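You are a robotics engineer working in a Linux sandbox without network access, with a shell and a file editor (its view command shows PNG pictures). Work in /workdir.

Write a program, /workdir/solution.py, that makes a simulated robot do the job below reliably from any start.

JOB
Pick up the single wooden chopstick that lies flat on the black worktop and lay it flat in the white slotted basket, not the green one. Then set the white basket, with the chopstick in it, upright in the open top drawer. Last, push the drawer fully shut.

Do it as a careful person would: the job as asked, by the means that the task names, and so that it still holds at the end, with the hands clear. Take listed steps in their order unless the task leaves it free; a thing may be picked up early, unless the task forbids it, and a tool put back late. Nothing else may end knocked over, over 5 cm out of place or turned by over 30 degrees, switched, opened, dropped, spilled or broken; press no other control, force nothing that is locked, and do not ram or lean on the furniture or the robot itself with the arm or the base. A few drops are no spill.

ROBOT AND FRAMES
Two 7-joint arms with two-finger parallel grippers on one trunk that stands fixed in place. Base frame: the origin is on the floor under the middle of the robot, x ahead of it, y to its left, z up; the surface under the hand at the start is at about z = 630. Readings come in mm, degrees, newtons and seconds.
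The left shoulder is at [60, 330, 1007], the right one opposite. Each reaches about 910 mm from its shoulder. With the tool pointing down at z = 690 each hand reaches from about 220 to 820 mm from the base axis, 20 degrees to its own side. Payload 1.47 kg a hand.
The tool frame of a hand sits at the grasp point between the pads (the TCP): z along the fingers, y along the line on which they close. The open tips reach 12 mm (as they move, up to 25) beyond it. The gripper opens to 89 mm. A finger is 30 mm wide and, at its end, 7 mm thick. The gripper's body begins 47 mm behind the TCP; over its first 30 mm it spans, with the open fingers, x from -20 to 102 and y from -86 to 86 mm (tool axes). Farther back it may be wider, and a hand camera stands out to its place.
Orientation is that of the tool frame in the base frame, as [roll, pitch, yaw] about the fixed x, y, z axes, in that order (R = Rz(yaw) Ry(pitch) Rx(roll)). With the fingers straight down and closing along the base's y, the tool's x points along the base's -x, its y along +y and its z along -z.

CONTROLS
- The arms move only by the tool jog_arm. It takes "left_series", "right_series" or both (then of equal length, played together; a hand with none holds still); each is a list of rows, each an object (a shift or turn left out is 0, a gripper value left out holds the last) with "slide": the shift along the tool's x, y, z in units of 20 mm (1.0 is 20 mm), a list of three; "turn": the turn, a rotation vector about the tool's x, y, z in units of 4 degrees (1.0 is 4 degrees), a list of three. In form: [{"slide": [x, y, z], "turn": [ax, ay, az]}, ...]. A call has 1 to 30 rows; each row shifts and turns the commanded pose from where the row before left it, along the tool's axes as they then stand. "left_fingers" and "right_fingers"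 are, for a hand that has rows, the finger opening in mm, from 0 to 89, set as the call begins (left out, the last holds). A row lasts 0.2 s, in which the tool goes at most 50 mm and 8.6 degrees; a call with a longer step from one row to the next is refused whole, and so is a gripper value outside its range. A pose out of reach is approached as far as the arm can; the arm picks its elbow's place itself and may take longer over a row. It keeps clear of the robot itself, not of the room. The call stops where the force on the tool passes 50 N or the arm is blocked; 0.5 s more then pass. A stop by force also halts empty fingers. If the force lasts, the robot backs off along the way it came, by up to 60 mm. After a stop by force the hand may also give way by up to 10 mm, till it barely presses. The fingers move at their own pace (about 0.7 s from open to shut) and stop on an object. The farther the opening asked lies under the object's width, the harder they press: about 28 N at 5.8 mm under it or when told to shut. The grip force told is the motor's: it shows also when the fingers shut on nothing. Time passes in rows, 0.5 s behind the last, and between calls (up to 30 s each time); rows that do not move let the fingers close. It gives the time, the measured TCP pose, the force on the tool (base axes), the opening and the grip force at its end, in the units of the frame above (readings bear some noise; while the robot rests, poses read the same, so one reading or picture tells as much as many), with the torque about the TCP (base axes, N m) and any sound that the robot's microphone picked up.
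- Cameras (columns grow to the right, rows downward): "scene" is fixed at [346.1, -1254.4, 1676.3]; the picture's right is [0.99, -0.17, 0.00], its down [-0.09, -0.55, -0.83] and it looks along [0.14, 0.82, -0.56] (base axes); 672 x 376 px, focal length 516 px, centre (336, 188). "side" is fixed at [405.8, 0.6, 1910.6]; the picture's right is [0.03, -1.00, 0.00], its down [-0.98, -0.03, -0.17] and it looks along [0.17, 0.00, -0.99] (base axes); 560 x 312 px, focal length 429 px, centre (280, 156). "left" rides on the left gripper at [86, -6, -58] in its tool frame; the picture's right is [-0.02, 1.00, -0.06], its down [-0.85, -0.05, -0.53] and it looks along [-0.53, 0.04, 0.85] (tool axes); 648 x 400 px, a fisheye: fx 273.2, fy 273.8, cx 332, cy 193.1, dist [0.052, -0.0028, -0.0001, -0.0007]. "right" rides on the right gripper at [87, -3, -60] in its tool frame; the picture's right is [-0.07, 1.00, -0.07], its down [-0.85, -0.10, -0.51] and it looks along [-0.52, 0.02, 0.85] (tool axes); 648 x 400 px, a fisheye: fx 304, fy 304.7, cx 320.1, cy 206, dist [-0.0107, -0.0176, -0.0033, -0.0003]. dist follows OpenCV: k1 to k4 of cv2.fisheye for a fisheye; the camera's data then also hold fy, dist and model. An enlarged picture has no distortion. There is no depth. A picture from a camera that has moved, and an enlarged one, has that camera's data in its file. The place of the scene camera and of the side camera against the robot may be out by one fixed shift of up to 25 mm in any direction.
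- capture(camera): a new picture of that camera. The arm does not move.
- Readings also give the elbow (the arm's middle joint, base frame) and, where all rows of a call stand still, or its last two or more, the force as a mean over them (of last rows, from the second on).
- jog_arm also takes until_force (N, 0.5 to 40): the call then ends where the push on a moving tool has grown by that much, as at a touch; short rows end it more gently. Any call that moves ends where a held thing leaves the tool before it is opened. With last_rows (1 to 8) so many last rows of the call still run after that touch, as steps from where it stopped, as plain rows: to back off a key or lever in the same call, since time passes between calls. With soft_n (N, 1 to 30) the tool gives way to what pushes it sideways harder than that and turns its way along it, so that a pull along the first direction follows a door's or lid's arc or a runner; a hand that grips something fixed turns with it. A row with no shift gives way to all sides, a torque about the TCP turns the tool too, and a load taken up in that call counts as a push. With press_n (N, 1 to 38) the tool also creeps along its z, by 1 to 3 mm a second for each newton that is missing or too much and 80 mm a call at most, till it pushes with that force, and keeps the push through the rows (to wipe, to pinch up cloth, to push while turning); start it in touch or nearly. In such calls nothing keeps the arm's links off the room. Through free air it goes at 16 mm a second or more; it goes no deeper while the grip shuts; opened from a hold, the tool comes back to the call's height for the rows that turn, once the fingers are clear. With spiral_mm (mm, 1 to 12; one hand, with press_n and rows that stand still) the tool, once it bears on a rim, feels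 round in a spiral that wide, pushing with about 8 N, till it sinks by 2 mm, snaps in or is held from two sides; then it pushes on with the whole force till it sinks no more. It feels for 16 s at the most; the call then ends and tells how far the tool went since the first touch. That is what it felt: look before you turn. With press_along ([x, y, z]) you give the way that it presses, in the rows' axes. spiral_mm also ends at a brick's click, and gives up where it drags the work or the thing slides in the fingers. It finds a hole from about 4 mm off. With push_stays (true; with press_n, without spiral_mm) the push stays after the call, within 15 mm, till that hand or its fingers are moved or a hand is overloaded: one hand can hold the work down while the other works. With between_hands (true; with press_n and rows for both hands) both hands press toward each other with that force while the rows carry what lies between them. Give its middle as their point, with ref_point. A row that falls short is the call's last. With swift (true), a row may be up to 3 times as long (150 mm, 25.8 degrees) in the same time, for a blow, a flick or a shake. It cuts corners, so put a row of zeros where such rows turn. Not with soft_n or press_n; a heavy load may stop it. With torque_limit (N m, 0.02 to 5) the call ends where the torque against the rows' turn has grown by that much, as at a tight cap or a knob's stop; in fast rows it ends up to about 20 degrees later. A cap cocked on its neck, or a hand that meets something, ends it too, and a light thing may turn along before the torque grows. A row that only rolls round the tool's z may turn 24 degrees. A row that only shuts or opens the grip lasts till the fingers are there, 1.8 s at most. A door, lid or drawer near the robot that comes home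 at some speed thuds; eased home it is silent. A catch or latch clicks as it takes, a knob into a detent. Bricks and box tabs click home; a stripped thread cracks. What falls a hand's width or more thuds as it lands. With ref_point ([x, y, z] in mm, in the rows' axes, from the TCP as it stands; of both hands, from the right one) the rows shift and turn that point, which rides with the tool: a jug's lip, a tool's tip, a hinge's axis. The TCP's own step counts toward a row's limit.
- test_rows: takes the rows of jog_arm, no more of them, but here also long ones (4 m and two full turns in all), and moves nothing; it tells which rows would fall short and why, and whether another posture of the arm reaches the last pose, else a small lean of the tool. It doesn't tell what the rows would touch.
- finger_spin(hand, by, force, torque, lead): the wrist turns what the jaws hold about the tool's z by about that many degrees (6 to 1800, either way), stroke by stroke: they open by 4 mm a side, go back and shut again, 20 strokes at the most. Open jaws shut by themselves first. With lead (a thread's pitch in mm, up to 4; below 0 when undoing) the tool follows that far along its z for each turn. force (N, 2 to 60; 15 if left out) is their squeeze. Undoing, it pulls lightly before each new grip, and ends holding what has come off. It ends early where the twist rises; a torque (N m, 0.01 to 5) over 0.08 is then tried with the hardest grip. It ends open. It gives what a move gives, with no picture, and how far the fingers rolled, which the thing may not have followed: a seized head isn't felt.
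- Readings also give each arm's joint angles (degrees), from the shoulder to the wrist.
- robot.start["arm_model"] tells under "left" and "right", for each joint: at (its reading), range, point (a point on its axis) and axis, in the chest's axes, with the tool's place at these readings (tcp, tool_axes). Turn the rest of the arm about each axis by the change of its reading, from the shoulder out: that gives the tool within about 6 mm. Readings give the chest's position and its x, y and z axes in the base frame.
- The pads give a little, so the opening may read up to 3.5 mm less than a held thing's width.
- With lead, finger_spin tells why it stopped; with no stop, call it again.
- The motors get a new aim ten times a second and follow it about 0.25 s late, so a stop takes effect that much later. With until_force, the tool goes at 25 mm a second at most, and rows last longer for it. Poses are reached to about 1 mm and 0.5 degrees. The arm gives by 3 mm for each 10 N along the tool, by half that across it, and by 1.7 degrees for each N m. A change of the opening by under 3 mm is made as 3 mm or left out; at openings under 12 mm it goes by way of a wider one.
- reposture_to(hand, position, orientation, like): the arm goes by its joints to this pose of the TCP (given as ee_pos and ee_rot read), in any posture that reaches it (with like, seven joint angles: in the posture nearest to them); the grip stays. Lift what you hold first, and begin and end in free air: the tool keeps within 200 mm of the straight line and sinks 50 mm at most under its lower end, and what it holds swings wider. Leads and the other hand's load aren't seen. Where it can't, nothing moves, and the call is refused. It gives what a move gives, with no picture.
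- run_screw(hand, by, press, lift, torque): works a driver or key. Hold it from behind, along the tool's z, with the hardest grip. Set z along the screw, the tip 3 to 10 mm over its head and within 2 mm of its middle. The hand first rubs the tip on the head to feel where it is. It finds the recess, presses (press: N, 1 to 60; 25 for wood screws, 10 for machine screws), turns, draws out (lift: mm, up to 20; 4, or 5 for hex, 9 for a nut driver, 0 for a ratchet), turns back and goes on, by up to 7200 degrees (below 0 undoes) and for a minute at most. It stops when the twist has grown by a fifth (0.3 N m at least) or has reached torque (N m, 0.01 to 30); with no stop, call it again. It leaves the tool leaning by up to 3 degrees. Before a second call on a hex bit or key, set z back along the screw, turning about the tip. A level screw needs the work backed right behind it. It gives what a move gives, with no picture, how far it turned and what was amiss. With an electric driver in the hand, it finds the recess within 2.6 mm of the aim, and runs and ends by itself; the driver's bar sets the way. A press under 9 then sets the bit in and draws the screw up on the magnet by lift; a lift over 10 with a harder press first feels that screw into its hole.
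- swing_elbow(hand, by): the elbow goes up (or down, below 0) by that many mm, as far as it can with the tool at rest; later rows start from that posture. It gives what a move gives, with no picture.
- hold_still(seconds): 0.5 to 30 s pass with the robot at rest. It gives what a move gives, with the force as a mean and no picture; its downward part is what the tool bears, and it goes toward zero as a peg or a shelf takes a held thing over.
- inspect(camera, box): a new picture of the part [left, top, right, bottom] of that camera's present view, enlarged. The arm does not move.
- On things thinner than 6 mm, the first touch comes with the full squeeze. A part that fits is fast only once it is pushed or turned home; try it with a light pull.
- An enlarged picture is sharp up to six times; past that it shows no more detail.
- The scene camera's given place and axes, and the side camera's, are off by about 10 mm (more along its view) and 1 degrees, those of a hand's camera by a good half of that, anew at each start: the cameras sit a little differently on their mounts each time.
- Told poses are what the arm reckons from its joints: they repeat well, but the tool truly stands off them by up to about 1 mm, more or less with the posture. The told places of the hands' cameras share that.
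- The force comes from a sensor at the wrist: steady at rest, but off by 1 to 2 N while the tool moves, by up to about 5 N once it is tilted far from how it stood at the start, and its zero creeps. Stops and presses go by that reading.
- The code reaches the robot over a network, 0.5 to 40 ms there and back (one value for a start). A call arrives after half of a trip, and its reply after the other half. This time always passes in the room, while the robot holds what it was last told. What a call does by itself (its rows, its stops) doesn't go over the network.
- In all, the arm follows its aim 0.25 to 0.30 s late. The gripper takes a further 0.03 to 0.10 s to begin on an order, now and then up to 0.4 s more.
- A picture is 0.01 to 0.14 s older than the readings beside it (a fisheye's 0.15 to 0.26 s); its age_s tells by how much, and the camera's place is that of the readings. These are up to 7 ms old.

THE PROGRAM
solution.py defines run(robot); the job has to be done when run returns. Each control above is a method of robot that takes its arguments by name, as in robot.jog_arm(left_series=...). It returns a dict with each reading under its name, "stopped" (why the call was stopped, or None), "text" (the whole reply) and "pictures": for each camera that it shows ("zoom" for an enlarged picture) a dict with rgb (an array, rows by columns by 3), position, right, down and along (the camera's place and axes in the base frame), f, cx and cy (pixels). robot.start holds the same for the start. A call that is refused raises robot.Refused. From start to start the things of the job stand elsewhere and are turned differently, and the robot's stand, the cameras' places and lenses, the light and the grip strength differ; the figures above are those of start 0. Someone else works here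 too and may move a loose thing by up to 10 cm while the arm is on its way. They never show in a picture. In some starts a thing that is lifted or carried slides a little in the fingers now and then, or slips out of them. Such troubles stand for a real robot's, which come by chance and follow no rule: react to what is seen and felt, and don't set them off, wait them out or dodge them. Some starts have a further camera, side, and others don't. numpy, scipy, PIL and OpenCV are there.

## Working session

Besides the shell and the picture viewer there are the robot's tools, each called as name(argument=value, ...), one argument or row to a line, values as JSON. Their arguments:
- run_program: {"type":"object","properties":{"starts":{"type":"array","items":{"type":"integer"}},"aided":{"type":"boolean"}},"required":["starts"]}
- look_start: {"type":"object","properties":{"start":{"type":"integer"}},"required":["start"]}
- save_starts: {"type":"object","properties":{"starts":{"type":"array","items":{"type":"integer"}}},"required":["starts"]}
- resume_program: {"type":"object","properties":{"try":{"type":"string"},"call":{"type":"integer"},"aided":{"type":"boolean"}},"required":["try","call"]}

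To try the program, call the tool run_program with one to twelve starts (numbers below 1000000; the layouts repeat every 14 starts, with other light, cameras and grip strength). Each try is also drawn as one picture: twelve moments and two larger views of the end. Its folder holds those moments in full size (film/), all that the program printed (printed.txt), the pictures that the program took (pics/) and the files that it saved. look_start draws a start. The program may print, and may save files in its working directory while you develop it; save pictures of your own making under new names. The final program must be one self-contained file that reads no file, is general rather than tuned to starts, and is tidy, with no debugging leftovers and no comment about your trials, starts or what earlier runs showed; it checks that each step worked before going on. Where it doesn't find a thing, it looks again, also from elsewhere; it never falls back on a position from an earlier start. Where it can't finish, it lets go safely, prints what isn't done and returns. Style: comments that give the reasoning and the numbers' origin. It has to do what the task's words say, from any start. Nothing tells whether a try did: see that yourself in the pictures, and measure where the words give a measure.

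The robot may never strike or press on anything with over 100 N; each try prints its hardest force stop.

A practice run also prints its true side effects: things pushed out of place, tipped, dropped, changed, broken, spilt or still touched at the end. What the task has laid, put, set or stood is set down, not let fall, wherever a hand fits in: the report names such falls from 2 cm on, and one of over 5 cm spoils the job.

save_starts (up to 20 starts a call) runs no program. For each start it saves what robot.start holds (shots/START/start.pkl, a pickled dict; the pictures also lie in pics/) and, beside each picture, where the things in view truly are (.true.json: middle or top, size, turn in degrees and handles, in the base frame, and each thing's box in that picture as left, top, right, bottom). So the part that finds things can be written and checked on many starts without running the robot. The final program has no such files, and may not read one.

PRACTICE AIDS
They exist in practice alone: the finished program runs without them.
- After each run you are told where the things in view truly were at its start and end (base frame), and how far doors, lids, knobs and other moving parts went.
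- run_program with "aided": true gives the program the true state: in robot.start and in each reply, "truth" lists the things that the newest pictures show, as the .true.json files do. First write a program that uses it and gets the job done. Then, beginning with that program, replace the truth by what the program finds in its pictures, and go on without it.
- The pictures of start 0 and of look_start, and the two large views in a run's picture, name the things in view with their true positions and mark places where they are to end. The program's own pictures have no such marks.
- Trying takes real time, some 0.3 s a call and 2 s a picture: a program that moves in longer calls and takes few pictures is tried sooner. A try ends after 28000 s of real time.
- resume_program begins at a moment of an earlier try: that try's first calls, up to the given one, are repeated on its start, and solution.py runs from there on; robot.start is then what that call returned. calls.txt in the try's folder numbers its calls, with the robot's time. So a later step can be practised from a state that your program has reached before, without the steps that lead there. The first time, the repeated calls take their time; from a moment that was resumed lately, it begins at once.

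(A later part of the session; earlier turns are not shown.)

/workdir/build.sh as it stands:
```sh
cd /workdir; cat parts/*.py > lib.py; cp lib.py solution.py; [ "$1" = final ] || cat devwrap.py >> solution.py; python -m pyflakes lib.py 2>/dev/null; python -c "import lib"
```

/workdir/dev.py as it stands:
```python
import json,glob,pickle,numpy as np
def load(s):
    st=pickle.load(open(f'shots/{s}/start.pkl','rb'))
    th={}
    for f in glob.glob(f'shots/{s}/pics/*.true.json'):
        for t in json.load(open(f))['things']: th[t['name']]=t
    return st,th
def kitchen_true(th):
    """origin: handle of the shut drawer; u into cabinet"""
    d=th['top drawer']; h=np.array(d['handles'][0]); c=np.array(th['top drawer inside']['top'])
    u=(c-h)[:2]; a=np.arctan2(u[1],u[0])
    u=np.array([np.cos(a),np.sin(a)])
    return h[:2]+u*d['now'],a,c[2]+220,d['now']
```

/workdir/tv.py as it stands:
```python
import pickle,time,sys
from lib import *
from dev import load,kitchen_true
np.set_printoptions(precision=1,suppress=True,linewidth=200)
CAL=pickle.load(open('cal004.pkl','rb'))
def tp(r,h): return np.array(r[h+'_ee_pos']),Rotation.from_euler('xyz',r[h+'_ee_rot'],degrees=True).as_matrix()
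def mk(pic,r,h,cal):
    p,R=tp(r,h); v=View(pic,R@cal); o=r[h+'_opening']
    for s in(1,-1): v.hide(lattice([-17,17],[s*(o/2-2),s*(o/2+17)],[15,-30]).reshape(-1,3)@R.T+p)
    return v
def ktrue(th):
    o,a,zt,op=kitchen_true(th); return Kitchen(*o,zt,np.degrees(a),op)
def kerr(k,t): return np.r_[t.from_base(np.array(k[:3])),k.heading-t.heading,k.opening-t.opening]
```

```bash
cd /workdir && cat parts/60_job.py
```

```text
# ---------------------------------------------------------------------------- the job

HOVER = 70.0               # fingertips so high over the worktop clear the baskets' rims by 20
ATTEMPTS = 10


def has_moved(before, after):
    return (length((after.place - before.place)[:2]) > 12
            or abs(wrap(after.heading - before.heading, 180)) > 6)


def held_offset(view, pose, grip):
    """How far from its middle the chopstick is held, by an end of its bare wood; None if unseen."""
    s, offsets = np.arange(-130, 131), grip.offset + np.arange(-45, 46)
    way, beside = turn(2, pose.heading).T[:2]
    pinch = pose.to_base(pinch_point(grip.pitch))
    on_stick = grip.way * (s + offsets[:, None])
    bare = (on_stick > SLEEVE_END) & (on_stick <= STICK_LENGTH / 2)
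    best = (0.0, None)
    for aside in (0, -2, 2):
        wood = stick_evidence(view, pinch + aside * beside, way, s[-1])[0] * (s > 18)
        match = np.where(bare, wood, -wood).sum(1)
        fitting = offsets[match > match.max() - 1]
        if np.ptp(fitting) < 5 and match.max() > max(best[0], 0.7 * abs(wood).sum()):
            best = (match.max(), fitting.mean())
    return best[1]


class Job:
    def __init__(self, robot):
        self.robot = robot
        self.arms = [Arm(robot, "left"), Arm(robot, "right")]
        self.arm = self.arms[0]    # one arm works, the other is parked
        self.kitchen = self.basket = self.stick = self.overview = None
        self.height_doubt = 22.0   # till the worktop has been touched
        self.failures = []         # grips that did not work; the next plan prefers others
        self.drawer_place = None   # where the basket is bound for, once it has left for the drawer
        self.steps_done = 0

    def go_on(self):
        """Does what is left of the job; after a mishap it begins by looking at how things are."""
        if self.kitchen is None:
            self.get_bearings()
        if self.steps_done < 2 and not self.basket_is_stowed():
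            self.steps_done = 0
            self.survey()
            if not (lies_flat(self.stick, self.basket) and self.stick_is_in()):
                self.stick_into_basket()
            self.steps_done = 1
            self.basket_into_drawer()
        self.steps_done = 2
        self.shut_drawer()
        self.steps_done = 3

    # ---- moving

    def lift(self, height, step=12.0):
        if height > 0:
            self.arm.move(self.arm.pose.shifted(height * UP), step=step)

    def rise(self):
        """Up and clear of everything, so that a straight move from here is safe."""
        lack = self.kitchen.z + 130 - tip_height(self.arm.pose, self.arm.read("opening"))
        if lack > 5:
            self.lift(lack, 20)

    def touch_down(self, pose, opening=None, force=3.0, doubt=10.0):
        """Lowers the hand to the pose till it touches; returns how far over the pose that was.

        Within doubt of it the hand goes at 5 mm/s, so that its lag of 0.3 s adds little force.
        """
        arm = self.arm
        for height, step in ((doubt + 15, 5), (doubt, 5), (-doubt, 1)):
            goal = arm.in_reach(pose.shifted(height * UP))
            if goal.place[2] < arm.pose.place[2] and arm.feel(goal, force, step, opening):
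                break
        return arm.pose.place[2] - pose.place[2]

    def reluctance(self, grip):
        return 1.5 * self.failures.count(grip)

    def best_arm(self, plan):
        """Puts the arm with the better plan(arm) to work; changing arms counts as a cost of 6."""
        choice = plan(self.arm)
        other = self.arms[self.arm is self.arms[0]]
        if choice.cost > 6 and plan(other).cost < choice.cost - 6:
            self.rise()
            self.arm.move(self.arm.park_pose())
            self.arm = other
            return plan(other)
        return choice

    # ---- looking

    def look_at(self, target, distance, swing=0.0):
        """A picture from above with the empty hand; the first ones refine the camera's place."""
        arm = self.arm
        self.rise()
        pose = arm.look_pose(target, distance, swing)
        pose = resting(pose, WIDE_OPEN, max(tip_height(pose, WIDE_OPEN), self.kitchen.z + HOVER))
        arm.move(pose, WIDE_OPEN)
        return arm.look(calibrate=len(arm.finger_pictures) < 3)

    def first_views(self):
        pictures = self.robot.start["pictures"]
        for arm in self.arms[::-1]:
            if arm.reading is self.robot.start:
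                yield arm.view_of(pictures[arm.name])
        for arm in self.arms[::-1]:
            arm.move(arm.park_pose())
        for arm, bearing in product(self.arms[::-1], (0, 35, -35)):
            target = arm.shoulder * [1, 1, 0] + 420 * along(bearing) + USUAL_WORKTOP_Z * UP
            arm.move(arm.look_pose(target, 420))
            view = arm.look(calibrate=True)
            arm.move(arm.park_pose())
            yield view

    def get_bearings(self):
        kitchen = next(filter(None, map(find_kitchen, self.first_views())), None)
        if kitchen is None:
            raise Hopeless("the open drawer was not found")
        self.arms[1].move(self.arms[1].park_pose())
        self.kitchen = kitchen

    def measure_drawer(self):
        """The kitchen from over the drawer, at the height that the fingers have felt."""
        kitchen = self.kitchen
        for swing, v in ((0, 60), (30, 0), (-30, 120)):
            view = self.look_at(kitchen.to_base([-kitchen.opening / 2, v, PANEL_TOP]), 370, swing)
            found = find_kitchen(view)
            if found and length(np.subtract(found[:3], kitchen[:3])) < 80:
                self.kitchen = Kitchen(*fit_edges(view, kitchen_edges, found._replace(z=kitchen.z),
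                                                  [10, 10, 0, 1, 10], (7, 5, 3, 2, 2)))
                return
        raise Failed("the drawer was not seen well from above")

    def on_worktop(self, stick):
        return EDGE_U + 15 < self.kitchen.from_base(stick.place)[0] < 600

    def survey(self):
        """Finds the two things along the worktop, from one place after another till it has them."""
        basket = stick = None
        for v, swing in ((480, 0), (720, 0), (230, 0), (400, 35), (600, -35), (0, 0), (950, 0)):
            target = self.kitchen.to_base([150, v, 0])
            view = self.look_at(target, 400, swing)
            if basket is None:
                basket, self.overview = find_white_basket(view, target, 480), view
            if stick is None:
                stick = find_stick(view, target, 480, self.on_worktop, STICK_GLIMPSED)
                if stick and stick.quality < STICK_FOUND:
                    target = np.r_[stick.place[:2], self.kitchen.z]
                    view = self.look_at(target, 300)
                    stick = find_stick(view, target, 300, self.on_worktop, STICK_FOUND)
            if basket and stick is None:
                stick = stick_in(view, basket)
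            if basket and stick:
                self.basket, self.stick = basket, stick
                return
        raise Hopeless(f"the {'chopstick' if basket else 'white basket'} was not found")

    def see_basket(self, view):
        """Finds the basket anew in a close view: where it was, or up to 10 cm off."""
        seed = Basket(*self.basket[:2], self.kitchen.z, self.basket.heading)
        basket = fit_basket(view, seed)
        least = BASKET_FOUND if has_moved(seed, basket) else BASKET_EXPECTED
        if basket_quality(view, basket) < least:
            basket = find_white_basket(view, seed.place, 300)
        if basket:
            heading = seed.heading + wrap(basket.heading - seed.heading, 180)
            self.basket = basket._replace(z=seed.z, heading=heading)
        return basket is not None

    def stick_is_in(self):
        """Checks from above that the chopstick lies flat in the basket."""
        for swing in (0, 40):
            view = self.look_at(self.basket.place, 270, swing)
            stick = self.see_basket(view) and stick_in(view, self.basket)
            if stick:
                self.stick = stick
                return lies_flat(stick, self.basket)
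        return False

    def basket_is_stowed(self):
        """Checks from above that the basket stands in the drawer, with the chopstick in it."""
        if self.drawer_place is None:
            return False
        place, basket = self.drawer_place, None
        for aside, swing in ((0, 0), (50, 30), (-50, -30)):
            view = self.look_at(place.to_base([0, aside, 0]), 400, swing)
            fits = [fit_basket(view, place)]
            if basket_quality(view, fits[0]) < BASKET_EXPECTED:
                fits = find_baskets(view, place.place, 340)
            for basket in fits:
                if stick_in(view, basket):
                    return True
        if basket:
            raise Hopeless("the basket stands in the drawer, but the chopstick is not seen in it")
        self.drawer_place = None
        return False

    # ---- the chopstick

    def stick_level(self):
        inside = abs(self.basket.from_base(self.stick.place)[:2]) < np.array(FOOT[:2]) / 2
        return self.kitchen.z + BASKET_FLOOR * inside.all()

    def plan_stick(self, arm):
        return plan_stick(arm, self.stick, self.stick_level(), self.basket, self.reluctance)

    def stick_into_basket(self):
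        plan = self.best_arm(self.plan_stick)
        if plan.pose is None:
            self.bring_basket_nearer()
            self.survey()
            plan = self.best_arm(self.plan_stick)
        grip, pick = self.straddle_stick(plan)
        try:
            self.pinch_stick(pick)
            self.lift(HOVER)
            self.lay_stick(self.see_held_stick(grip)[1])
        except Failed:
            self.failures.append(grip)
            self.put_stick_back(pick.pose)
            raise
        if not self.stick_is_in():
            raise Failed("the chopstick does not lie flat in the basket")

    def hover_over_stick(self, plan):
        """Looks again from just above, and follows the chopstick if it has been moved."""
        arm = self.arm
        for _ in range(4):
            if plan.pose is None:
                break
            arm.move(plan.pose.shifted(HOVER * UP), WIDE_OPEN)
            before = self.stick
            stick = find_stick(arm.look(), np.r_[before.place[:2], self.stick_level()], 240,
                               self.on_worktop, STICK_GLIMPSED)
            if stick is None:
                raise Failed("the chopstick was no longer there")
            self.stick = stick
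            pick = plan_stick_pick(arm, plan.details, stick, self.stick_level(), self.basket)
            if pick.pose and not has_moved(before, stick) and not has_moved(plan.pose, pick.pose):
                return plan.details, pick
            plan = self.plan_stick(arm)
        raise Failed("the chopstick was moved out of the planned reach")

    def straddle_stick(self, plan):
        """Sets the open fingers on the worktop on both sides of the chopstick.

        The touch tells the worktop's height better than the pictures, which may be 15 off.  A
        wrong height shifts all that is seen aslant, so then the hand goes up and looks again.
        """
        for _ in range(3):
            grip, pick = self.hover_over_stick(plan)
            early = self.touch_down(pick.pose, pick.details, doubt=self.height_doubt)
            if abs(early) > self.height_doubt - 1:
                break
            self.kitchen, self.height_doubt = self.kitchen._replace(z=self.kitchen.z + early), 10.0
            self.basket = self.basket._replace(z=self.kitchen.z)
            if abs(early) < 4:
                return grip, pick
            self.lift(HOVER)
            plan = Choice(0, pick.pose.shifted(early * UP), grip)
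        self.failures.append(grip)
        raise Failed("the fingers did not come down on the worktop beside the chopstick")

    def pinch_stick(self, pick):
        """Shuts the fingers while they bear on the worktop, so that they cannot ride over it."""
        arm, opening = self.arm, pick.details
        if opening > 25 or abs(pick.pose.roll) > 1:
            # Shutting changes the tips' height here, so they feel for the worktop once more.
            level = tip_height(arm.pose, opening)
            self.lift(level + 1 - tip_height(arm.pose, 16))
            arm.set_fingers(16)
            self.touch_down(resting(arm.pose, 16, level))
        arm.follow([arm.pose.shifted(-1.2 * UP)])    # the arm gives by this much under 3 N
        arm.set_fingers(0)
        if not arm.holds:
            raise Failed("the fingers shut on nothing")

    def see_held_stick(self, grip):
        """A view past the held chopstick, and the grip as it is now; it may have slid."""
        view, pose = self.arm.look(), self.arm.pose
        if not self.arm.holds:
            raise Failed("the chopstick slipped out of the fingers")
        offset = held_offset(view, pose, grip)
        if offset is not None:
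            grip = grip._replace(offset=offset)
        ticks = np.linspace(-0.5, 0.5, 8) * STICK_LENGTH - grip.offset
        for piece in zip(ticks, ticks[1:]):    # in pieces, as the fisheye bends it
            corners = lattice(piece, [-6, 6], [0]).reshape(-1, 3) @ turn(2, pose.heading).T
            view.hide(pose.to_base(pinch_point(grip.pitch)) + corners)
        return view, grip

    def lay_stick(self, grip):
        """Carries the held chopstick over the basket, looks, and lays it on the basket's floor."""
        arm = self.arm
        for _ in range(6):
            lay = plan_stick_lay(arm, grip, self.basket).pose
            if lay is None:
                raise Failed("the basket was moved out of the planned reach")
            arm.move(lay.shifted(HOVER * UP), step=25, about=stick_middle(grip))
            view, grip = self.see_held_stick(grip)
            if not self.see_basket(view):
                self.lift(120)
                if not self.see_basket(self.see_held_stick(grip)[0]):
                    raise Failed("the basket was no longer there")
            aim = plan_stick_lay(arm, grip, self.basket).pose
            if aim is None or has_moved(lay, aim):
                continue
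            arm.move(aim.shifted(HOVER * UP), step=12)
            early = self.touch_down(aim, force=5.0)
            before, grip = grip, self.see_held_stick(grip)[1]
            # The floor is 3.5 over the worktop, and 7 longer than the chopstick at each end.
            if -3 < early < 7 and abs(grip.offset - before.offset) < 7:
                self.lift(1.5 + abs(aim.roll) / 10)    # room for the lower finger to open
                arm.set_fingers(LAY_OPENING)
                self.lift(HOVER)
                return
            self.lift(HOVER - early)
        raise Failed("the chopstick did not go down onto the basket's floor")

    def put_stick_back(self, pose):
        """Lays the chopstick, if the hand still has it, where it was taken from."""
        arm = self.arm
        if arm.holds:
            self.lift(pose.place[2] + HOVER - arm.pose.place[2])
            arm.move(pose.shifted(HOVER * UP), step=25)
            self.touch_down(pose)
            self.lift(1.5)
            arm.set_fingers(LAY_OPENING)

    # ---- the basket

    def basket_into_drawer(self):
        def plan_place(arm, hold):
            return plan_drawer_place(arm, hold, self.kitchen)

        self.measure_drawer()
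        self.move_basket(plan_place)
        if not self.basket_is_stowed():
            raise Failed("the basket was not seen in the drawer")

    def is_free(self, spot):
        """Whether the overview shows bare worktop all over the spot, but for the basket itself."""
        view = self.overview
        points = spot.to_base(lattice(range(-150, 151, 10), range(-65, 66, 10), [0]).reshape(-1, 3))
        others = (abs(self.basket.from_base(points)[:, :2]) > np.array(RIM[:2]) / 2 + 35).any(1)
        worktop = self.kitchen.to_base(lattice(range(50, 150, 10), range(0, 900, 10), [0])[:, :, 0])
        dark = np.median(view.at(view.log, worktop)[view.sees(worktop)])
        light = view.at(view.log, points)[others & view.sees(points)]
        return (light > dark + 0.7).sum() < 6    # twice as bright; the 6 lets a glint pass

    def bring_basket_nearer(self):
        """Sets the empty basket where the hand that takes the chopstick can lay it in."""
        def plan_place(arm, hold):
            return plan_worktop_place(arm, hold, spot)

        stick_points, half = np.linspace(*stick_ends(self.stick), 13), np.array(RIM[:2]) / 2
        spots = [Basket(*self.kitchen.to_base([u, v, 0]), self.kitchen.heading + heading)
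                 for u, heading in ((90, 90), (170, 0)) for v in range(100, 901, 30)]
        for spot in sorted(spots, key=lambda spot: length(spot.place - self.basket.place)):
            apart = box_distance(spot.from_base(stick_points)[:, :2], -half, half).min()
            if (apart > 45 and self.is_free(spot)
                    and any(plan_stick(arm, self.stick, self.kitchen.z, spot, self.reluctance).pose
                            for arm in self.arms)
                    and any(plan_basket(arm, self.basket, plan_place, self.reluctance).pose
                            for arm in self.arms)):
                self.move_basket(plan_place)
                return
        raise Failed("no grip reaches both the chopstick and the basket")

    def hover_over_basket(self, plan_place):
        """Looks again from just above the wall, and follows the basket if it has been moved."""
        for _ in range(4):
            before = self.basket
            pick = self.best_arm(lambda arm: plan_basket(arm, before, plan_place, self.reluctance))
            if pick.pose is None:
                raise Failed("the basket is out of reach")
            self.arm.move(pick.pose.shifted(HOVER * UP), WIDE_OPEN)
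            if not self.see_basket(self.arm.look()):
                self.failures.append(pick.details)
                raise Failed("the basket was no longer there")
            if not has_moved(before, self.basket):
                return pick.details, wall_pose(pick.details, self.basket)
        raise Failed("the basket did not stay in its place")

    def move_basket(self, plan_place):
        """Pinches a wall of the basket and sets it down where plan_place has room for it."""
        grip, pick = self.hover_over_basket(plan_place)
        arm = self.arm
        try:
            arm.move(pick.shifted(45 * UP), WALL_OPENING, step=12)
            if arm.feel(pick):
                raise Failed("the fingers came down on the basket")
            arm.set_fingers(0)
            if not arm.holds:
                raise Failed("the fingers missed the basket's wall")
            self.carry_basket(plan_place)
        except Failed:
            self.failures.append(grip)
            self.put_basket_back(pick)
            raise

    def see_held_basket(self, hold):
        """The hold as it is now: the basket may have slid or tilted in the fingers."""
        view, pose = self.arm.look(), self.arm.pose
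        if not self.arm.holds:
            raise Failed("the basket slipped out of the fingers")

        def slid(values):
            """A pinched wall can only shift and turn in the plane of the pads."""
            x, z, angle, y = values
            return hold.basket_at(pose_from(pose.to_base([x, y, z]), pose.axes @ turn(1, angle)))

        fits = [slid(fit_edges(view, lambda values, camera: basket_edges(slid(values), camera),
                               seed, [8, 8, 6, 1], (24, 16, 10, 7, 5, 3, 3)))
                for seed in product((0, -10, 10), (0, 10), (0, -8, 8), [0])]
        basket = max(fits, key=lambda fit: basket_quality(view, fit))
        return Hold(pose, basket) if basket_quality(view, basket) > BASKET_EXPECTED else hold

    def carry_basket(self, plan_place):
        """Lifts the pinched basket, takes it to its place, keeping it level, and sets it down."""
        arm, kitchen = self.arm, self.kitchen
        hold = Hold(arm.pose, self.basket)
        self.lift(CARRY_HEIGHT, 8)
        hold = self.see_held_basket(hold)
        goal = plan_place(arm, hold).details
        if goal is None:
            raise Failed("the basket slid too far in the fingers")
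        if goal.z < kitchen.z + PANEL_TOP:
            self.drawer_place = goal
        # It is drawn to the worktop's front before it turns: the other things stand behind it.
        u, v, _ = kitchen.from_base(self.basket.place)
        drawn = Basket(*kitchen.to_base([min(u, 120), v, CARRY_HEIGHT]), self.basket.heading)
        for stop in (drawn, goal._replace(z=drawn.z)):
            arm.move(hold.pose_for(stop), step=20, about=hold.pose.from_base(hold.basket.place))
        for z in (drawn.z, goal.z + CARRY_HEIGHT):
            if z < drawn.z - 5 and arm.feel(hold.pose_for(goal._replace(z=z)), step=5):
                raise Failed("the basket met something on its way down")
            hold = self.see_held_basket(hold)
            arm.move(hold.pose_for(goal._replace(z=z)), step=8)
        # 6 N are enough to level a basket that has tilted in the fingers since.
        if not -14 < self.touch_down(hold.pose_for(goal), force=6.0, doubt=15.0) < 15:
            raise Failed("the basket did not come down on its place")
        self.release_basket()

    def release_basket(self):
        """Opens, and draws the fingers out along the leaning wall."""
        arm = self.arm
        arm.set_fingers(WALL_OPENING - 4)
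        arm.move(arm.pose._replace(place=arm.pose.to_base([0, 0, -35])), step=8)

    def put_basket_back(self, pose):
        """Sets the basket, if the hand still has it, where it was taken from."""
        arm = self.arm
        if arm.holds:
            self.lift(pose.place[2] + CARRY_HEIGHT - arm.pose.place[2])
            arm.move(pose.shifted(CARRY_HEIGHT * UP), step=20)
            self.touch_down(pose, force=6.0)
            self.release_basket()

    # ---- the drawer

    def shut_drawer(self):
        """Pushes on the drawer's front with the shut fingers till it stands at its shut place."""
        plan = self.best_arm(lambda arm: plan_push(arm, self.kitchen))
        if plan.pose is None:
            raise Hopeless("the drawer's front is out of reach")
        arm, kitchen = self.arm, self.kitchen

        def at(opening):
            return push_pose(kitchen, *plan.details, opening)

        self.rise()
        arm.move(plan.pose.shifted((HOVER - PUSH_Z) * UP), 0)
        if arm.feel(plan.pose, force=5.0, step=5):
            raise Failed("the hand met something in front of the drawer")
        # A drawer takes up to 35 N.  It is eased home, and pressed harder only if it is not yet.
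        stuck = arm.follow([at(o) for o in np.arange(kitchen.opening + 30, 15, -5)], until_force=40)
        for force in (12, 25, 40):
            touched = stuck or arm.feel(at(-25), force, step=1)
            gap = PANEL_OUT - kitchen.from_base(arm.pose.to_base(PUSH_POINT))[0]
            if gap < 4:
                break
        arm.follow([at(opening) for opening in np.arange(gap + 6, gap + 70, 6)])
        if gap > 8 or not touched:
            raise Failed(f"the drawer stopped {gap:.0f} mm from shut")
        self.rise()


STEPS = ("the chopstick does not lie in the white basket", "the basket is not in the drawer",
         "the drawer is not shut")


def run(robot):
    job = Job(robot)
    for _ in range(ATTEMPTS):
        try:
            job.go_on()
            print("Done: the chopstick is in the white basket, and that is in the shut drawer.")
            return
        except Failed as trouble:
            print(f"Trouble: {trouble}.")
            if isinstance(trouble, Hopeless):
                break
    # The steps have already set down what they held; the hand only has to come clear.
    with suppress(Failed):
        if job.kitchen:
            job.rise()
    print(f"Not done: {'; '.join(STEPS[job.steps_done:])}.")
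```

```bash
cd /workdir && cat parts/30_things.py devwrap.py t5.py; cat lg.sh; ls; ls runs | tail -20
```

```text
# ---------------------------------------------------------------------------- the kitchen

class Kitchen(namedtuple("Kitchen", "x y z heading opening")):
    """Where the kitchen frame is, and how far the drawer stands open."""

    def to_base(self, points):
        return np.asarray(points, float) @ turn(2, self.heading).T + self[:3]

    def from_base(self, points):
        return (points - np.array(self[:3])) @ turn(2, self.heading)


FIXED_EDGES = lines(*[([EDGE_U, a, EDGE_Z], [EDGE_U, b, EDGE_Z], 18, [-1, 0, 0])
                      for a, b in ((-700, -330), (-150, 150), (330, 800))])
SIDE_EDGES = lines(*[segment for s in (1, -1) for segment in (
    ([-130, s * SIDE_IN, FLOOR_Z], [40, s * SIDE_IN, FLOOR_Z], 14, [0, -s, 0]),
    ([-150, s * SIDE_OUT, SIDE_TOP], [-30, s * SIDE_OUT, SIDE_TOP], 14, [0, s, 0]))])
FRONT_EDGES = lines(
    *[([u, -290, PANEL_TOP], [u, 290, PANEL_TOP], 24, [0, 0, 0]) for u in (PANEL_OUT, PANEL_IN)],
    *[([PANEL_OUT + 4, v, PANEL_TOP], [PANEL_IN - 4, v, PANEL_TOP], 4, [0, 0, 0])
      for v in (PANEL_HALF, -PANEL_HALF)],
    *[([0, v, HANDLE_Z], [15, v, HANDLE_Z], 4, [0, v, 0]) for v in (HANDLE_HALF, -HANDLE_HALF)],
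    ([HANDLE_U, -55, HANDLE_Z], [HANDLE_U, 55, HANDLE_Z], 12, [-1, 0, 0]))


def kitchen_edges(values, camera, groups=(FIXED_EDGES, SIDE_EDGES, FRONT_EDGES)):
    kitchen = Kitchen(*values)
    points = np.vstack([group[0] - [kitchen.opening * (group is FRONT_EDGES), 0, 0]
                        for group in groups])
    tangents, bright = (np.vstack([group[i] for group in groups]) @ turn(2, kitchen.heading).T
                        for i in (1, 2))
    # The worktop hides what lies behind its edge; a side wall seen edge-on or from outside
    # does not show its foot.
    eye = kitchen.from_base(camera)
    sight_u = eye[0] + (points[:, 0] - eye[0]) * (eye[2] - EDGE_Z) / (eye[2] - points[:, 2])
    on_side = np.hstack([np.full(len(group[0]), group is SIDE_EDGES) for group in groups])
    shown = (sight_u < EDGE_U + 1) & ~(on_side & (np.sign(points[:, 1]) * eye[1] > SIDE_IN - 60))
    return Edges(kitchen.to_base(points), tangents, bright, shown)


def worktop_lines(view):
    """Headings and distances of the long edges where light furniture meets a wide dark band."""
    headings, distances = np.arange(-90, 90, 1.5), np.arange(250, 1100, 8.0)
    local = lattice(np.arange(238, 1200, 8.0), np.arange(-1100, 1101, 40), [USUAL_WORKTOP_Z + EDGE_Z])
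    scores = []
    for heading in headings:
        points = local[:, :, 0] @ turn(2, heading).T
        light, seen, n = view.at(view.log, points), view.sees(points), len(distances)
        behind = np.maximum.reduce([light[i:i + n] for i in (3, 7, 11)])
        scores.append((np.clip(light[:n] - behind, 0, 0.6) * seen[:n] * seen[11:11 + n]).sum(1))
    scores, found = np.array(scores), []
    for _ in range(3):
        i, j = np.unravel_index(scores.argmax(), scores.shape)
        found.append((headings[i], distances[j]))
        scores[max(i - 4, 0):i + 5, max(j - 6, 0):j + 7] = 0
    return found


def kitchen_quality(view, kitchen):
    """The poorest share of edges borne out, among the worktop, the side walls and the front."""
    return min(share(*edge_hits(view, kitchen_edges(kitchen, view.place, [group]), 1.5))
               for group in (FIXED_EDGES, SIDE_EDGES, FRONT_EDGES))


def find_kitchen(view):
    """The worktop's edge first, then the side walls along it, then the front before it."""
    def scan(options, group):
        strengths = [edge_strength(view, kitchen_edges(o, view.place, [group])) for o in options]
        return options[int(np.argmax(strengths))]

    found = []
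    for heading, distance in worktop_lines(view):
        beside = turn(2, heading)[:, 1]
        origin = along(heading) * (distance - EDGE_U) + beside * (beside @ view.place)
        line = fit_edges(view, lambda v, camera: kitchen_edges(v, camera, [FIXED_EDGES]),
                         [*origin[:2], USUAL_WORKTOP_Z, heading, 0], [10, 10, 0, 2, 0])
        kitchen = scan([Kitchen(*Kitchen(*line).to_base([0, v, 0]), line[3], 0)
                        for v in range(-800, 801, 4)], SIDE_EDGES)
        kitchen = scan([kitchen._replace(opening=o) for o in np.arange(120, TRAVEL + 10, 2)],
                       FRONT_EDGES)
        found.append(Kitchen(*fit_edges(view, kitchen_edges, kitchen, [15, 15, 15, 2, 15])))
    best = max(found, key=lambda kitchen: kitchen_quality(view, kitchen))
    return best if kitchen_quality(view, best) > 0.35 else None


# ---------------------------------------------------------------------------- the basket

class Basket(namedtuple("Basket", "x y z heading roll pitch growth", defaults=(0, 0, 0))):
    """The middle of its underside, its turn, and by how many percent it is over the usual size."""

    @property
    def place(self):
        return np.array(self[:3])

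    @property
    def axes(self):
        return turn(2, self.heading) @ turn(0, self.roll) @ turn(1, self.pitch)

    def to_base(self, points):
        return np.asarray(points, float) * (1 + self.growth / 100) @ self.axes.T + self.place

    def from_base(self, points):
        return (points - self.place) @ self.axes / (1 + self.growth / 100)


def outline(long, wide, radius, z):
    """Points round a rounded rectangle, and their outward normals."""
    a, b = long / 2 - radius, wide / 2 - radius
    cores = [(x * a, s * b, 90 * s) for s in (1, -1) for x in np.linspace(-1, 1, 18)]
    cores += [(s * a, y * b, 90 - 90 * s) for s in (1, -1) for y in np.linspace(-1, 1, 6)]
    cores += [(a * np.sign(along(t)[0]), b * np.sign(along(t)[1]), t) for t in range(9, 360, 18)]
    normals = np.array([along(t) for _, _, t in cores])
    return np.array([(x, y, z) for x, y, _ in cores]) + radius * normals, normals


RIM_POINTS, OUTWARD = outline(*RIM)
FOOT_POINTS, _ = outline(*FOOT)
ROUND = np.cross(UP, OUTWARD)
SLOT_EDGES = lines(*[
    ([x + s * SLOT_WIDTH / 2, -24, SLOT_Z], [x + s * SLOT_WIDTH / 2, 24, SLOT_Z], 4, [s, 0, 0])
    for x in np.arange(-5, 6) * SLOT_PITCH for s in (1, -1)], *[
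    ([-5 * SLOT_PITCH, y, SLOT_Z], [5 * SLOT_PITCH, y, SLOT_Z], 11, [0, y, 0])
    for y in (SLOT_LENGTH / 2, -SLOT_LENGTH / 2)])
WINDOW_EDGES = lines(*[
    segment for (a, b), e, s in product(WINDOWS, (1, -1), (1, -1)) for segment in (
        ([e * (a + 3), 48 * s, WINDOW_TOP], [e * (b - 2.9), 48 * s, WINDOW_TOP], 2, UP),
        ([e * a, 47.5 * s, WINDOW_TOP - 3], [e * a, 46.7 * s, WINDOW_TOP - 7], 3, [-e, 0, 0]),
        ([e * b, 47.5 * s, WINDOW_TOP - 3], [e * b, 46.7 * s, WINDOW_TOP - 7], 3, [e, 0, 0]))])
FLOOR_BARS = lattice((np.arange(-5, 5) + 0.5) * SLOT_PITCH, np.arange(-30, 31, 6),
                     [BASKET_FLOOR]).reshape(-1, 3)


def through_rim(points, eye, margin):
    """Which points inside the basket are seen through its top (all in the basket's frame)."""
    crossing = points + (eye - points) * ((RIM[3] - points[..., 2:]) / (eye[2] - points[..., 2:]))
    return (abs(crossing[..., :2]) < np.array(RIM[:2]) / 2 - margin).all(-1)


def basket_edges(values, camera):
    """Its outline (the rim, or the foot where a wall faces the camera), slots and windows."""
    basket = Basket(*values)
    eye, axes = basket.from_base(camera), basket.axes
    facing = (unit(np.cross(ROUND, RIM_POINTS - FOOT_POINTS)) * unit(eye - RIM_POINTS)).sum(1)
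    points, tangents, bright = map(np.vstack, zip((RIM_POINTS, ROUND, -OUTWARD),
                                                  (FOOT_POINTS, ROUND, -OUTWARD),
                                                  SLOT_EDGES, WINDOW_EDGES))
    shown = [facing < -0.02, facing > 0.1, through_rim(SLOT_EDGES[0], eye, 6),
             through_rim(WINDOW_EDGES[0], eye, 6)]
    return Edges(basket.to_base(points), tangents @ axes.T, bright @ axes.T, np.hstack(shown))


def basket_shares(view, basket):
    within = np.clip(1.4 * view.focal[0] / length(view.place - basket.place), 1.2, 3)    # 1.4 mm
    hits, used = edge_hits(view, basket_edges(basket, view.place), within)
    kind = np.r_[np.tile(abs(OUTWARD[:, 0]) > 0.4, 2), np.full(len(SLOT_EDGES[0]), 2),
                 np.full(len(WINDOW_EDGES[0]), 3)]
    return np.array([share(hits[kind == k], used[kind == k]) for k in range(4)])


def basket_quality(view, basket):
    """Mean share of edges borne out, over the best three of long walls, ends, slots and windows.

    From close by the ends are out of sight, from afar the windows.  One of them is needed, as
    the slots alone also fit a whole pitch further on.  A right fit comes to 0.7 or more, one that
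    is a pitch off to 0.6, anything else to 0.45.
    """
    return np.sort(basket_shares(view, basket))[1:].mean()


def fit_basket(view, seed):
    """The best fit of an upright basket near the seed or up to five slots along from it."""
    def from_seeds(basket, shifts, reaches):
        fits = [Basket(*fit_edges(view, basket_edges, [*basket.to_base([x, 0, 0]), *basket[3:]],
                                  (15, 15, 2, 5, 0, 0, 2), reaches)) for x in shifts]
        return max(fits, key=lambda fit: basket_quality(view, fit))

    rough = from_seeds(seed, (0, -7, 7), (14, 10, 7, 5, 3, 2))
    return from_seeds(rough._replace(z=seed.z, growth=seed.growth),
                      np.arange(-5, 6) * SLOT_PITCH, (5, 4, 3, 2, 2))


def find_baskets(view, middle, half):
    """Baskets that stand on the level of middle, within the square about it."""
    plan = Overhead(view, view.log, middle + RIM[3] * UP, half, 4.0)

    def score(heading):
        """Lighter inside each of the rim's four sides than outside; unseen sides count a little."""
        image, seen = (plan.turned(i, heading) for i in (plan.image * plan.seen, plan.seen))

        def level(*box):
            part = plan.mean(seen, *box)
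            return plan.mean(image, *box) / (part + 1e-3), part > 0.3

        total = 0
        for s in (1, -1):
            for inner, outer in (((230, 4, 0, 50 * s), (230, 12, 0, 63 * s)),
                                 ((4, 60, 136 * s, 0), (12, 60, 149 * s, 0))):
                (light, known), (dark, shown) = level(*inner), level(*outer)
                total += np.where(known & shown, np.tanh(2 * (light - dark)), np.float32(0.15))
        return total

    fits = [fit_basket(view, Basket(*place - RIM[3] * UP, heading))
            for place, heading in plan.best(score, range(0, 180, 2), 5, 80)]
    return [basket for basket in fits if basket_quality(view, basket) > BASKET_FOUND]


def is_white(view, basket):
    """The green basket has the same shape, so the floor's colour decides.

    Held against the whole picture, which takes the colour cast out, the white one's green is
    2 to 10 % weaker than its red and blue, the green one's 8 to 14 % stronger.
    """
    bars = basket.to_base(FLOOR_BARS)
    floor, picture = view.at(view.rgb, bars)[view.sees(bars)], view.rgb[view.clear > 0]
    red, green, blue = np.log((floor.sum(0) + 1) / picture.sum(0))
    return green - (red + blue) / 2 < 0.035


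def find_white_basket(view, middle, half):
    white = [basket for basket in find_baskets(view, middle, half) if is_white(view, basket)]
    return max(white, key=lambda basket: basket_quality(view, basket), default=None)


# ---------------------------------------------------------------------------- the chopstick

# Its middle, the heading toward its tip, and how much of it the picture bears out (0 to 1).
Stick = namedtuple("Stick", "place heading quality")


def strip(view, image, place, way, half):
    """The image beside a line: a row for each mm along it, a column for each mm across (+-22)."""
    local = lattice(np.arange(-half, half + 1), np.arange(-22, 23))
    points = place + local @ np.array([way, unit(np.cross(UP, way))])
    return view.at(image, points), view.sees(points[:, 19:26]).all(1)


def ridge(values, column=22):
    """By how much a strip's middle stands out over its flanks, which lie beyond its blur."""
    left, middle, right = (values[:, column + i - 1:column + i + 2].mean(1) for i in (-12, 0, 12))
    return middle - (left + right) / 2


def centre_line(view, place, way, half):
    """Moves a line onto the tan streak next to it."""
    for _ in range(3):
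        values, seen = strip(view, view.redness, place, way, half)
        values = cv2.blur(values, (1, 9))
        columns = np.arange(13, 32)
        ridges = np.array([ridge(values, column) for column in columns]).T
        peak = ridges.max(1)
        weights = np.maximum(ridges - 0.5 * peak[:, None], 0)
        offsets = weights @ (columns - 22) / (weights.sum(1) + 1e-9)
        s, fit = np.arange(-half, half + 1), np.zeros(2)
        good = seen & (peak > TAN / 2)
        if good.sum() < 20:
            break
        for tolerance in (6, 3, 1.5, 1):
            misses = (offsets - np.polyval(fit, s))[good] / tolerance
            fit = np.polyfit(s[good], offsets[good], 1, w=1 / (1 + misses ** 2))
        beside = unit(np.cross(UP, way))
        place, way = place + fit[1] * beside, unit(way + fit[0] * beside)
    return place, way


def stick_evidence(view, place, way, half):
    """For each mm along a line: bare wood there, or the sleeve (+1 yes, -1 no, 0 unseen)."""
    redness, seen = strip(view, view.redness, place, way, half)
    red, light = ridge(redness), ridge(strip(view, view.log, place, way, half)[0])
    tan = red[seen & (red > TAN / 2)]
    level = max(np.median(tan), TAN) if len(tan) else TAN
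    wood = np.clip(4 * red / level - 2, -1, 1)    # changes sign half way up the step
    sleeve = np.minimum(-wood, np.clip(np.maximum(light / 0.25, -red / 0.08) - 1, -1, 1))
    return wood * seen, sleeve * seen


def stick_match(wood, sleeve):
    """For each place of the middle, how well a chopstick pointing up the line explains it."""
    s = np.arange(-STICK_LENGTH / 2 - 10, STICK_LENGTH / 2 + 11)
    bare, covered = (s > SLEEVE_END) & (s <= s[-1] - 10), (s <= SLEEVE_END) & (s >= s[0] + 10)
    return (np.correlate(wood, bare - 0.5 * ~bare, "same")
            + np.correlate(sleeve, 0.5 * covered - 0.25 * (s < s[0] + 10), "same"))


def fit_stick(view, place, heading):
    """The chopstick whose bare part has its middle about at the place."""
    place, way = centre_line(view, place, along(heading), 70)
    wood, sleeve = stick_evidence(view, place, way, 260)
    options = []
    for sign in (1, -1):
        match = stick_match(wood[::sign], sleeve[::sign])
        middle = np.flatnonzero(match > match.max() - 0.5).mean()
        # A perfect match comes to 160 for the wood and 80 for the sleeve.
        options.append(Stick(place + sign * way * (middle - 260), heading_of(sign * way),
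                             match.max() / STICK_LENGTH))
    return max(options, key=lambda stick: stick.quality)


def find_stick(view, middle, half, wanted, least):
    """The best chopstick that passes wanted(), on the level of middle in the square about it."""
    plan = Overhead(view, view.redness, middle + STICK_RADIUS * UP, half, 2.0)

    def score(heading):
        image, seen = (plan.turned(i, heading) for i in (plan.image, plan.seen))
        line, left, right = (plan.mean(image, 14, 2, 0, aside) for aside in (0, 12, -12))
        return plan.mean(np.clip(line - np.maximum(left, right), -0.1, TAN) * seen, 150, 2)

    sticks = [fit_stick(view, *seed) for seed in plan.best(score, np.arange(0, 180, 2.5), 5, 90)]
    return max((stick for stick in sticks if stick.quality > least and wanted(stick)),
               key=lambda stick: stick.quality, default=None)


def stick_ends(stick):
    return stick.place + np.outer([-0.5, 0.5], STICK_LENGTH * along(stick.heading))


def stick_in(view, basket):
    """The chopstick, if it is seen over the basket's floor."""
    def inside(stick):
        return (abs(basket.from_base(stick.place)[:2]) < [80, RIM[1] / 2]).all()

    return find_stick(view, basket.to_base([0, 0, BASKET_FLOOR]), 170, inside, STICK_GLIMPSED)


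def lies_flat(stick, basket):
    """Whether both its ends are over the basket's floor, with 5 mm allowed for the measuring."""
    core = np.array([FLOOR_LENGTH, FOOT[1] - 6]) / 2 - FOOT[2]
    return box_distance(basket.from_base(stick_ends(stick))[:, :2], -core, core).max() < FOOT[2] + 5



# ======== DEV ONLY
import pickle as _pk, time as _tm, functools as _ft
np.set_printoptions(precision=1,suppress=True,linewidth=220)
_LOG=open('log.txt','w'); _PICS=[]; _T={}
def _fmt(x):
    if isinstance(x,(float,np.floating)): return '%.2f'%x if abs(x)<3 else '%.1f'%x
    if isinstance(x,np.ndarray): return str(x) if x.size<10 else 'arr'
    if isinstance(x,(tuple,list)): return type(x).__name__.replace('tuple','').replace('list','')+'('+','.join(map(_fmt,x))+')'
    if isinstance(x,View): return 'view'
    if callable(x) or isinstance(x,(Arm,Job)): return '.'
    return str(x)
def _log(*a): print(*map(_fmt,a),file=_LOG,flush=True)
class _Robot:
    def __init__(s,r): s._r=r; s.start=r.start; s.Refused=r.Refused; s.n=0; s.last=r.start
    def __getattr__(s,name):
        def call(**k):
            r=getattr(s._r,name)(**k); s.n+=1
            if name=='jog_arm':
                s.last=r; h='left' if 'left_series' in k else 'right'
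                ex={a:v for a,v in r.items() if not any(a.startswith(p) for p in('left_','right_','chest','pictures','text','truth','time')) and v is not None and 'allow a turn' not in a and not a.startswith('stopped in')}
                if 'stopped' in ex: ex['stopped']=ex['stopped'][11:75]
                if len(k[h+'_series'])>1 or ex: _log('   #%d'%s.n,'t',r['time'],h[0],len(k[h+'_series']),{a:v for a,v in k.items() if 'series' not in a} or '',np.array(r[h+'_ee_pos']),'F',np.array(r[h+'_force']),'o',r[h+'_opening'],'q',np.array(r[h+'_joint angles']).round().astype(int),ex or '')
            elif r.get('pictures'):
                _PICS.append(dict(n=s.n,pic=list(r['pictures'].values())[0],cam=k['camera'],r={a:v for a,v in s.last.items() if a!='pictures'},truth=r.get('truth'),cal={a.name:a.camera_shift for a in _T['job'].arms},kitchen=tuple(_T['job'].kitchen or ())))
                tr={t['name']+(str(i) if t.get('tilt',0)>25 and t['name']=='chopstick' else ''):t for i,t in enumerate(r.get('truth') or [])}
                _log('   #%d'%s.n,'PIC',len(_PICS)-1,*[(n,np.array(tr[n].get('top',tr[n].get('centre'))),tr[n].get('yaw'),tr[n].get('foot_top_z','')) for n in('chopstick','white basket') if n in tr],'tilt',[t.get('tilt') for t in r.get('truth') or [] if t['name']=='slotted basket'])
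            return r
        return call
def _trace(f,name,extra=None):
    @_ft.wraps(f)
    def g(*a,**k):
        try: r=f(*a,**k)
        except Failed as e: _log(name,'FAILED',e); raise
        _log(name,'->','' if isinstance(r,Hold) else r,*(extra(a,r) if extra and (r is not None or name[:4]!='find') else ()))
        return r
    return g
for _n in('find_kitchen','find_stick','held_offset','camera_shift'): globals()[_n]=_trace(globals()[_n],_n)
find_white_basket=_trace(find_white_basket,'find_white_basket',lambda a,r:('q',basket_quality(a[0],r)))
for _n in 'measure_drawer best_arm touch_down hover_over_stick hover_over_basket pinch_stick stick_is_in basket_is_stowed shut_drawer bring_basket_nearer see_held_basket see_basket go_on'.split():
    _x={'measure_drawer':lambda a,r:(a[0].kitchen,),'pinch_stick':lambda a,r:(a[0].kitchen.z,a[0].arm.read('opening')),'see_basket':lambda a,r:(a[0].basket,'q',basket_quality(a[1],a[0].basket)),
        'see_held_basket':lambda a,r:('exp',a[1].basket_at(a[0].arm.pose),'got',r.basket_at(a[0].arm.pose),'q',basket_quality(_T['view'],r.basket_at(a[0].arm.pose)))}.get(_n)
    setattr(Job,_n,_trace(getattr(Job,_n),_n,_x))
_look=Arm.look
def _l(s,*a,**k): _T['view']=_look(s,*a,**k); return _T['view']
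Arm.look=_l
_init=Job.__init__
def _i(s,r): _T['job']=s; _init(s,r)
Job.__init__=_i
_run=run
def run(robot):
    try: _run(_Robot(robot))
    finally: _pk.dump(_PICS,open('pics.pkl','wb'))
from tv import *
class Rb: pass
def arms(st):
    r=Rb(); r.start=st; Arm.calibrate=lambda s,p:None
    return [Arm(r,h) for h in('left','right')]
if __name__=='__main__':
  rng=np.random.default_rng(0)
  for s in range(14):
    st,th=load(s); K=ktrue(th); A=arms(st); c=th['chopstick']; b=th['white basket']
    B=Basket(*b['top'][:2],K.z,b['yaw']); S=Stick(np.array([*c['centre'][:2],K.z+3.5]),c['yaw'],1)
    a=A[0]; p=plan_stick(a,S,K.z,B,lambda g:0); tag=''
    if not p.pose: p=plan_stick(a,S,K.z,B,lambda g:0,False); tag='NOLAY'
    n=0;m=0
    for i in range(12):
        S2=S._replace(place=S.place+along(i*30)*90)
        if K.from_base(S2.place)[0]<50: continue
        m+=1; n+=not any(plan_stick(a,S2,K.z,B._replace(x=0),lambda g:0,False).pose for a in A)
    print(s,'S',K.from_base(S.place)[:2].round(),round(wrap(S.heading-K.heading)),'B',K.from_base(B.place)[:2].round(),round(wrap(B.heading-K.heading,180)),tag,'%.1f'%p.cost,p.pose and (tuple(p.details),p.pose.roll,round(wrap(p.pose.heading-S.heading,180)),round(a.stretch(p.pose))),'moved unreachable %d/%d'%(n,m))
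# lg.sh run : condensed log (no plain moves)
grep -v "^   #[0-9]* t .*\] $" runs/$1/log.txt | sed -e "s/(left hand): the force on the tool changed by as much as.*/touch/" -e "s/{'until_force': \([0-9.]*\)/{uf \1/" -e "s/ q \[[^]]*\]//" -e "s/white basket/wb/" -e "s/Basket(/B(/g" -e "s/,0.00,0.00,/,,/" | cut -c1-${2:-170}
build.sh
cal004.pkl
dev.py
devwrap.py
exp1.py
exp2.py
exp3.py
exp4.py
keep
lg.sh
lib.py
mm.py
mont.py
parts
pics
pp.py
pv.py
rl.py
runs
shots
solution.py
src
start0
summ.py
t1.py
t10.py
t11.py
t12.py
t2.py
t3.py
t4.py
t5.py
t6.py
t7.py
t8.py
t9.py
t_basket.py
t_cal.py
t_f.py
t_kit.py
tv.py
viz
012_start1
012_start5
012_start6
012_start7
012_start8
012_start9
013_start4
014_start1
014_start10
014_start11
014_start12
014_start13
014_start5
014_start6
014_start7
014_start8
015_start10
016_start4
017_start4
018_start4
```

```bash
cd /workdir && cat exp4.py; sh build.sh; python t5.py; cat tv.py | head -40
```

```text
def run(robot):
    L=open('log.txt','w'); np.set_printoptions(precision=1,suppress=True)
    job=Job(robot); job.get_bearings(); arm=job.arm
    c=np.array([417,789,840.]); job.kitchen=job.kitchen._replace(z=840)
    def see():
        return find_stick(job.look_at(c,250),c,240,lambda s:True,0.5)
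    t=see()
    for pitch,up,o in [(-35,0,40),(-45,0,40),(-55,0,40),(-45,1.5,40)]:
        out=heading_of(t.place-arm.shoulder); hd=out+wrap(t.heading+90-out,180)
        pose=resting(posed([-15,0,TIP],t.place+20*along(hd),hd,0,pitch),o,840)
        arm.move(pose.shifted(30*UP),o)
        e=job.touch_down(pose,o,doubt=4); job.lift(up)
        hit=arm.feel(arm.pose.shifted(-38*along(hd)),force=10,step=3); f=arm.read('force'); z=arm.pose.place[2]-pose.place[2]
        arm.move(arm.pose.shifted(10*UP+10*along(hd)),step=8)
        t2=see(); print(pitch,up,o,'early %.1f'%e,hit,f,'%.1f'%z,(t2.place-t.place)@turn(2,hd),'%.1f'%wrap(t2.heading-t.heading),file=L,flush=True); t=t2
0 S [143. 719.] -23 B [ 88. 430.] 86  2.9 ((0, 1, -80), 0, 0, 589) moved unreachable 0/12
1 S [180. 645.] 91 B [117. 386.] 11  3.9 ((-10, -1, 0), 12, 0, 623) moved unreachable 5/12
2 S [195. 816.] -117 B [132. 489.] 58  0.0 ((0, -1, 0), 0, 0, 558) moved unreachable 0/12
3 S [186. 576.] 30 B [139. 254.] 68  4.4 ((0, 1, -80), 0, 0, 579) moved unreachable 0/12
4 S [164. 674.] -121 B [111. 198.] 67  0.0 ((0, -1, 0), 0, 0, 516) moved unreachable 0/12
5 S [254. 404.] -72 B [114. 305.] 71  0.6 ((0, -1, -20), 0, 0, 563) moved unreachable 0/12
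6 S [118. 671.] -84 B [140. 265.] -6  3.5 ((-20, -1, -40), -6, 0, 618) moved unreachable 3/9
7 S [ 89. 802.] 158 B [135. 499.] 24  1.3 ((-20, -1, 0), 0, 0, 588) moved unreachable 0/7
8 S [120. 484.] 169 B [ 86. 206.] -80  1.3 ((-20, -1, 0), 0, 0, 512) moved unreachable 0/9
9 S [130. 693.] -159 B [125. 409.] -63  0.0 ((0, -1, 0), 0, 0, 491) moved unreachable 0/10
10 S [250. 613.] 177 B [144. 194.] -33  2.7 ((-28, -1, -40), 0, 0, 573) moved unreachable 0/12
11 S [138. 830.] -15 B [136. 231.] -51  2.9 ((-20, 1, -80), 0, 0, 520) moved unreachable 0/11
12 S [245. 615.] 81 B [165. 335.] 66 NOLAY inf None moved unreachable 7/12
13 S [170. 690.] -59 B [124. 506.] -11  0.3 ((0, -1, 0), 0, 0, 608) moved unreachable 0/12
import pickle,time,sys
from lib import *
from dev import load,kitchen_true
np.set_printoptions(precision=1,suppress=True,linewidth=200)
CAL=pickle.load(open('cal004.pkl','rb'))
def tp(r,h): return np.array(r[h+'_ee_pos']),Rotation.from_euler('xyz',r[h+'_ee_rot'],degrees=True).as_matrix()
def mk(pic,r,h,cal):
    p,R=tp(r,h); v=View(pic,R@cal); o=r[h+'_opening']
    for s in(1,-1): v.hide(lattice([-17,17],[s*(o/2-2),s*(o/2+17)],[15,-30]).reshape(-1,3)@R.T+p)
    return v
def ktrue(th):
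    o,a,zt,op=kitchen_true(th); return Kitchen(*o,zt,np.degrees(a),op)
def kerr(k,t): return np.r_[t.from_base(np.array(k[:3])),k.heading-t.heading,k.opening-t.opening]
```

look_start(
  start=12,
)

```text
time: 0.0
left_ee_pos: [394.4, 550.3, 1102.4]
left_ee_rot: [-180.0, 0.1, -180.0]
left_force: [0.0, 0.0, 0.0]
left_moment: [0.0, 0.0, 0.0]
left_opening: 88.8
left_finger_force: 0.1
left_joint angles: [-53.7, -15.6, 17.2, 110.0, 4.6, 84.8, 142.4]
left_elbow: [55.2, 296.0, 1303.0]
right_ee_pos: [308.8, -240.5, 1168.1]
right_ee_rot: [-179.9, 0.0, -179.9]
right_force: [0.0, 0.0, 0.0]
right_moment: [0.0, 0.0, 0.0]
right_opening: 88.8
right_finger_force: 0.0
right_joint angles: [66.9, -43.4, -24.5, 114.7, -17.3, 105.4, -136.2]
right_elbow: [15.1, -492.1, 1252.9]
chest position: [0.1, 0.3, 1006.9]
chest axes: [[1.0, 0.0001, 0.0], [-0.0001, 1.0, 0.0], [0.0, 0.0, 1.0]]
pictures: runs/019_start12/pics/000_scene.png, runs/019_start12/pics/000_right.png, runs/019_start12/pics/000_left.png, runs/019_start12/pics/000_side.png
```

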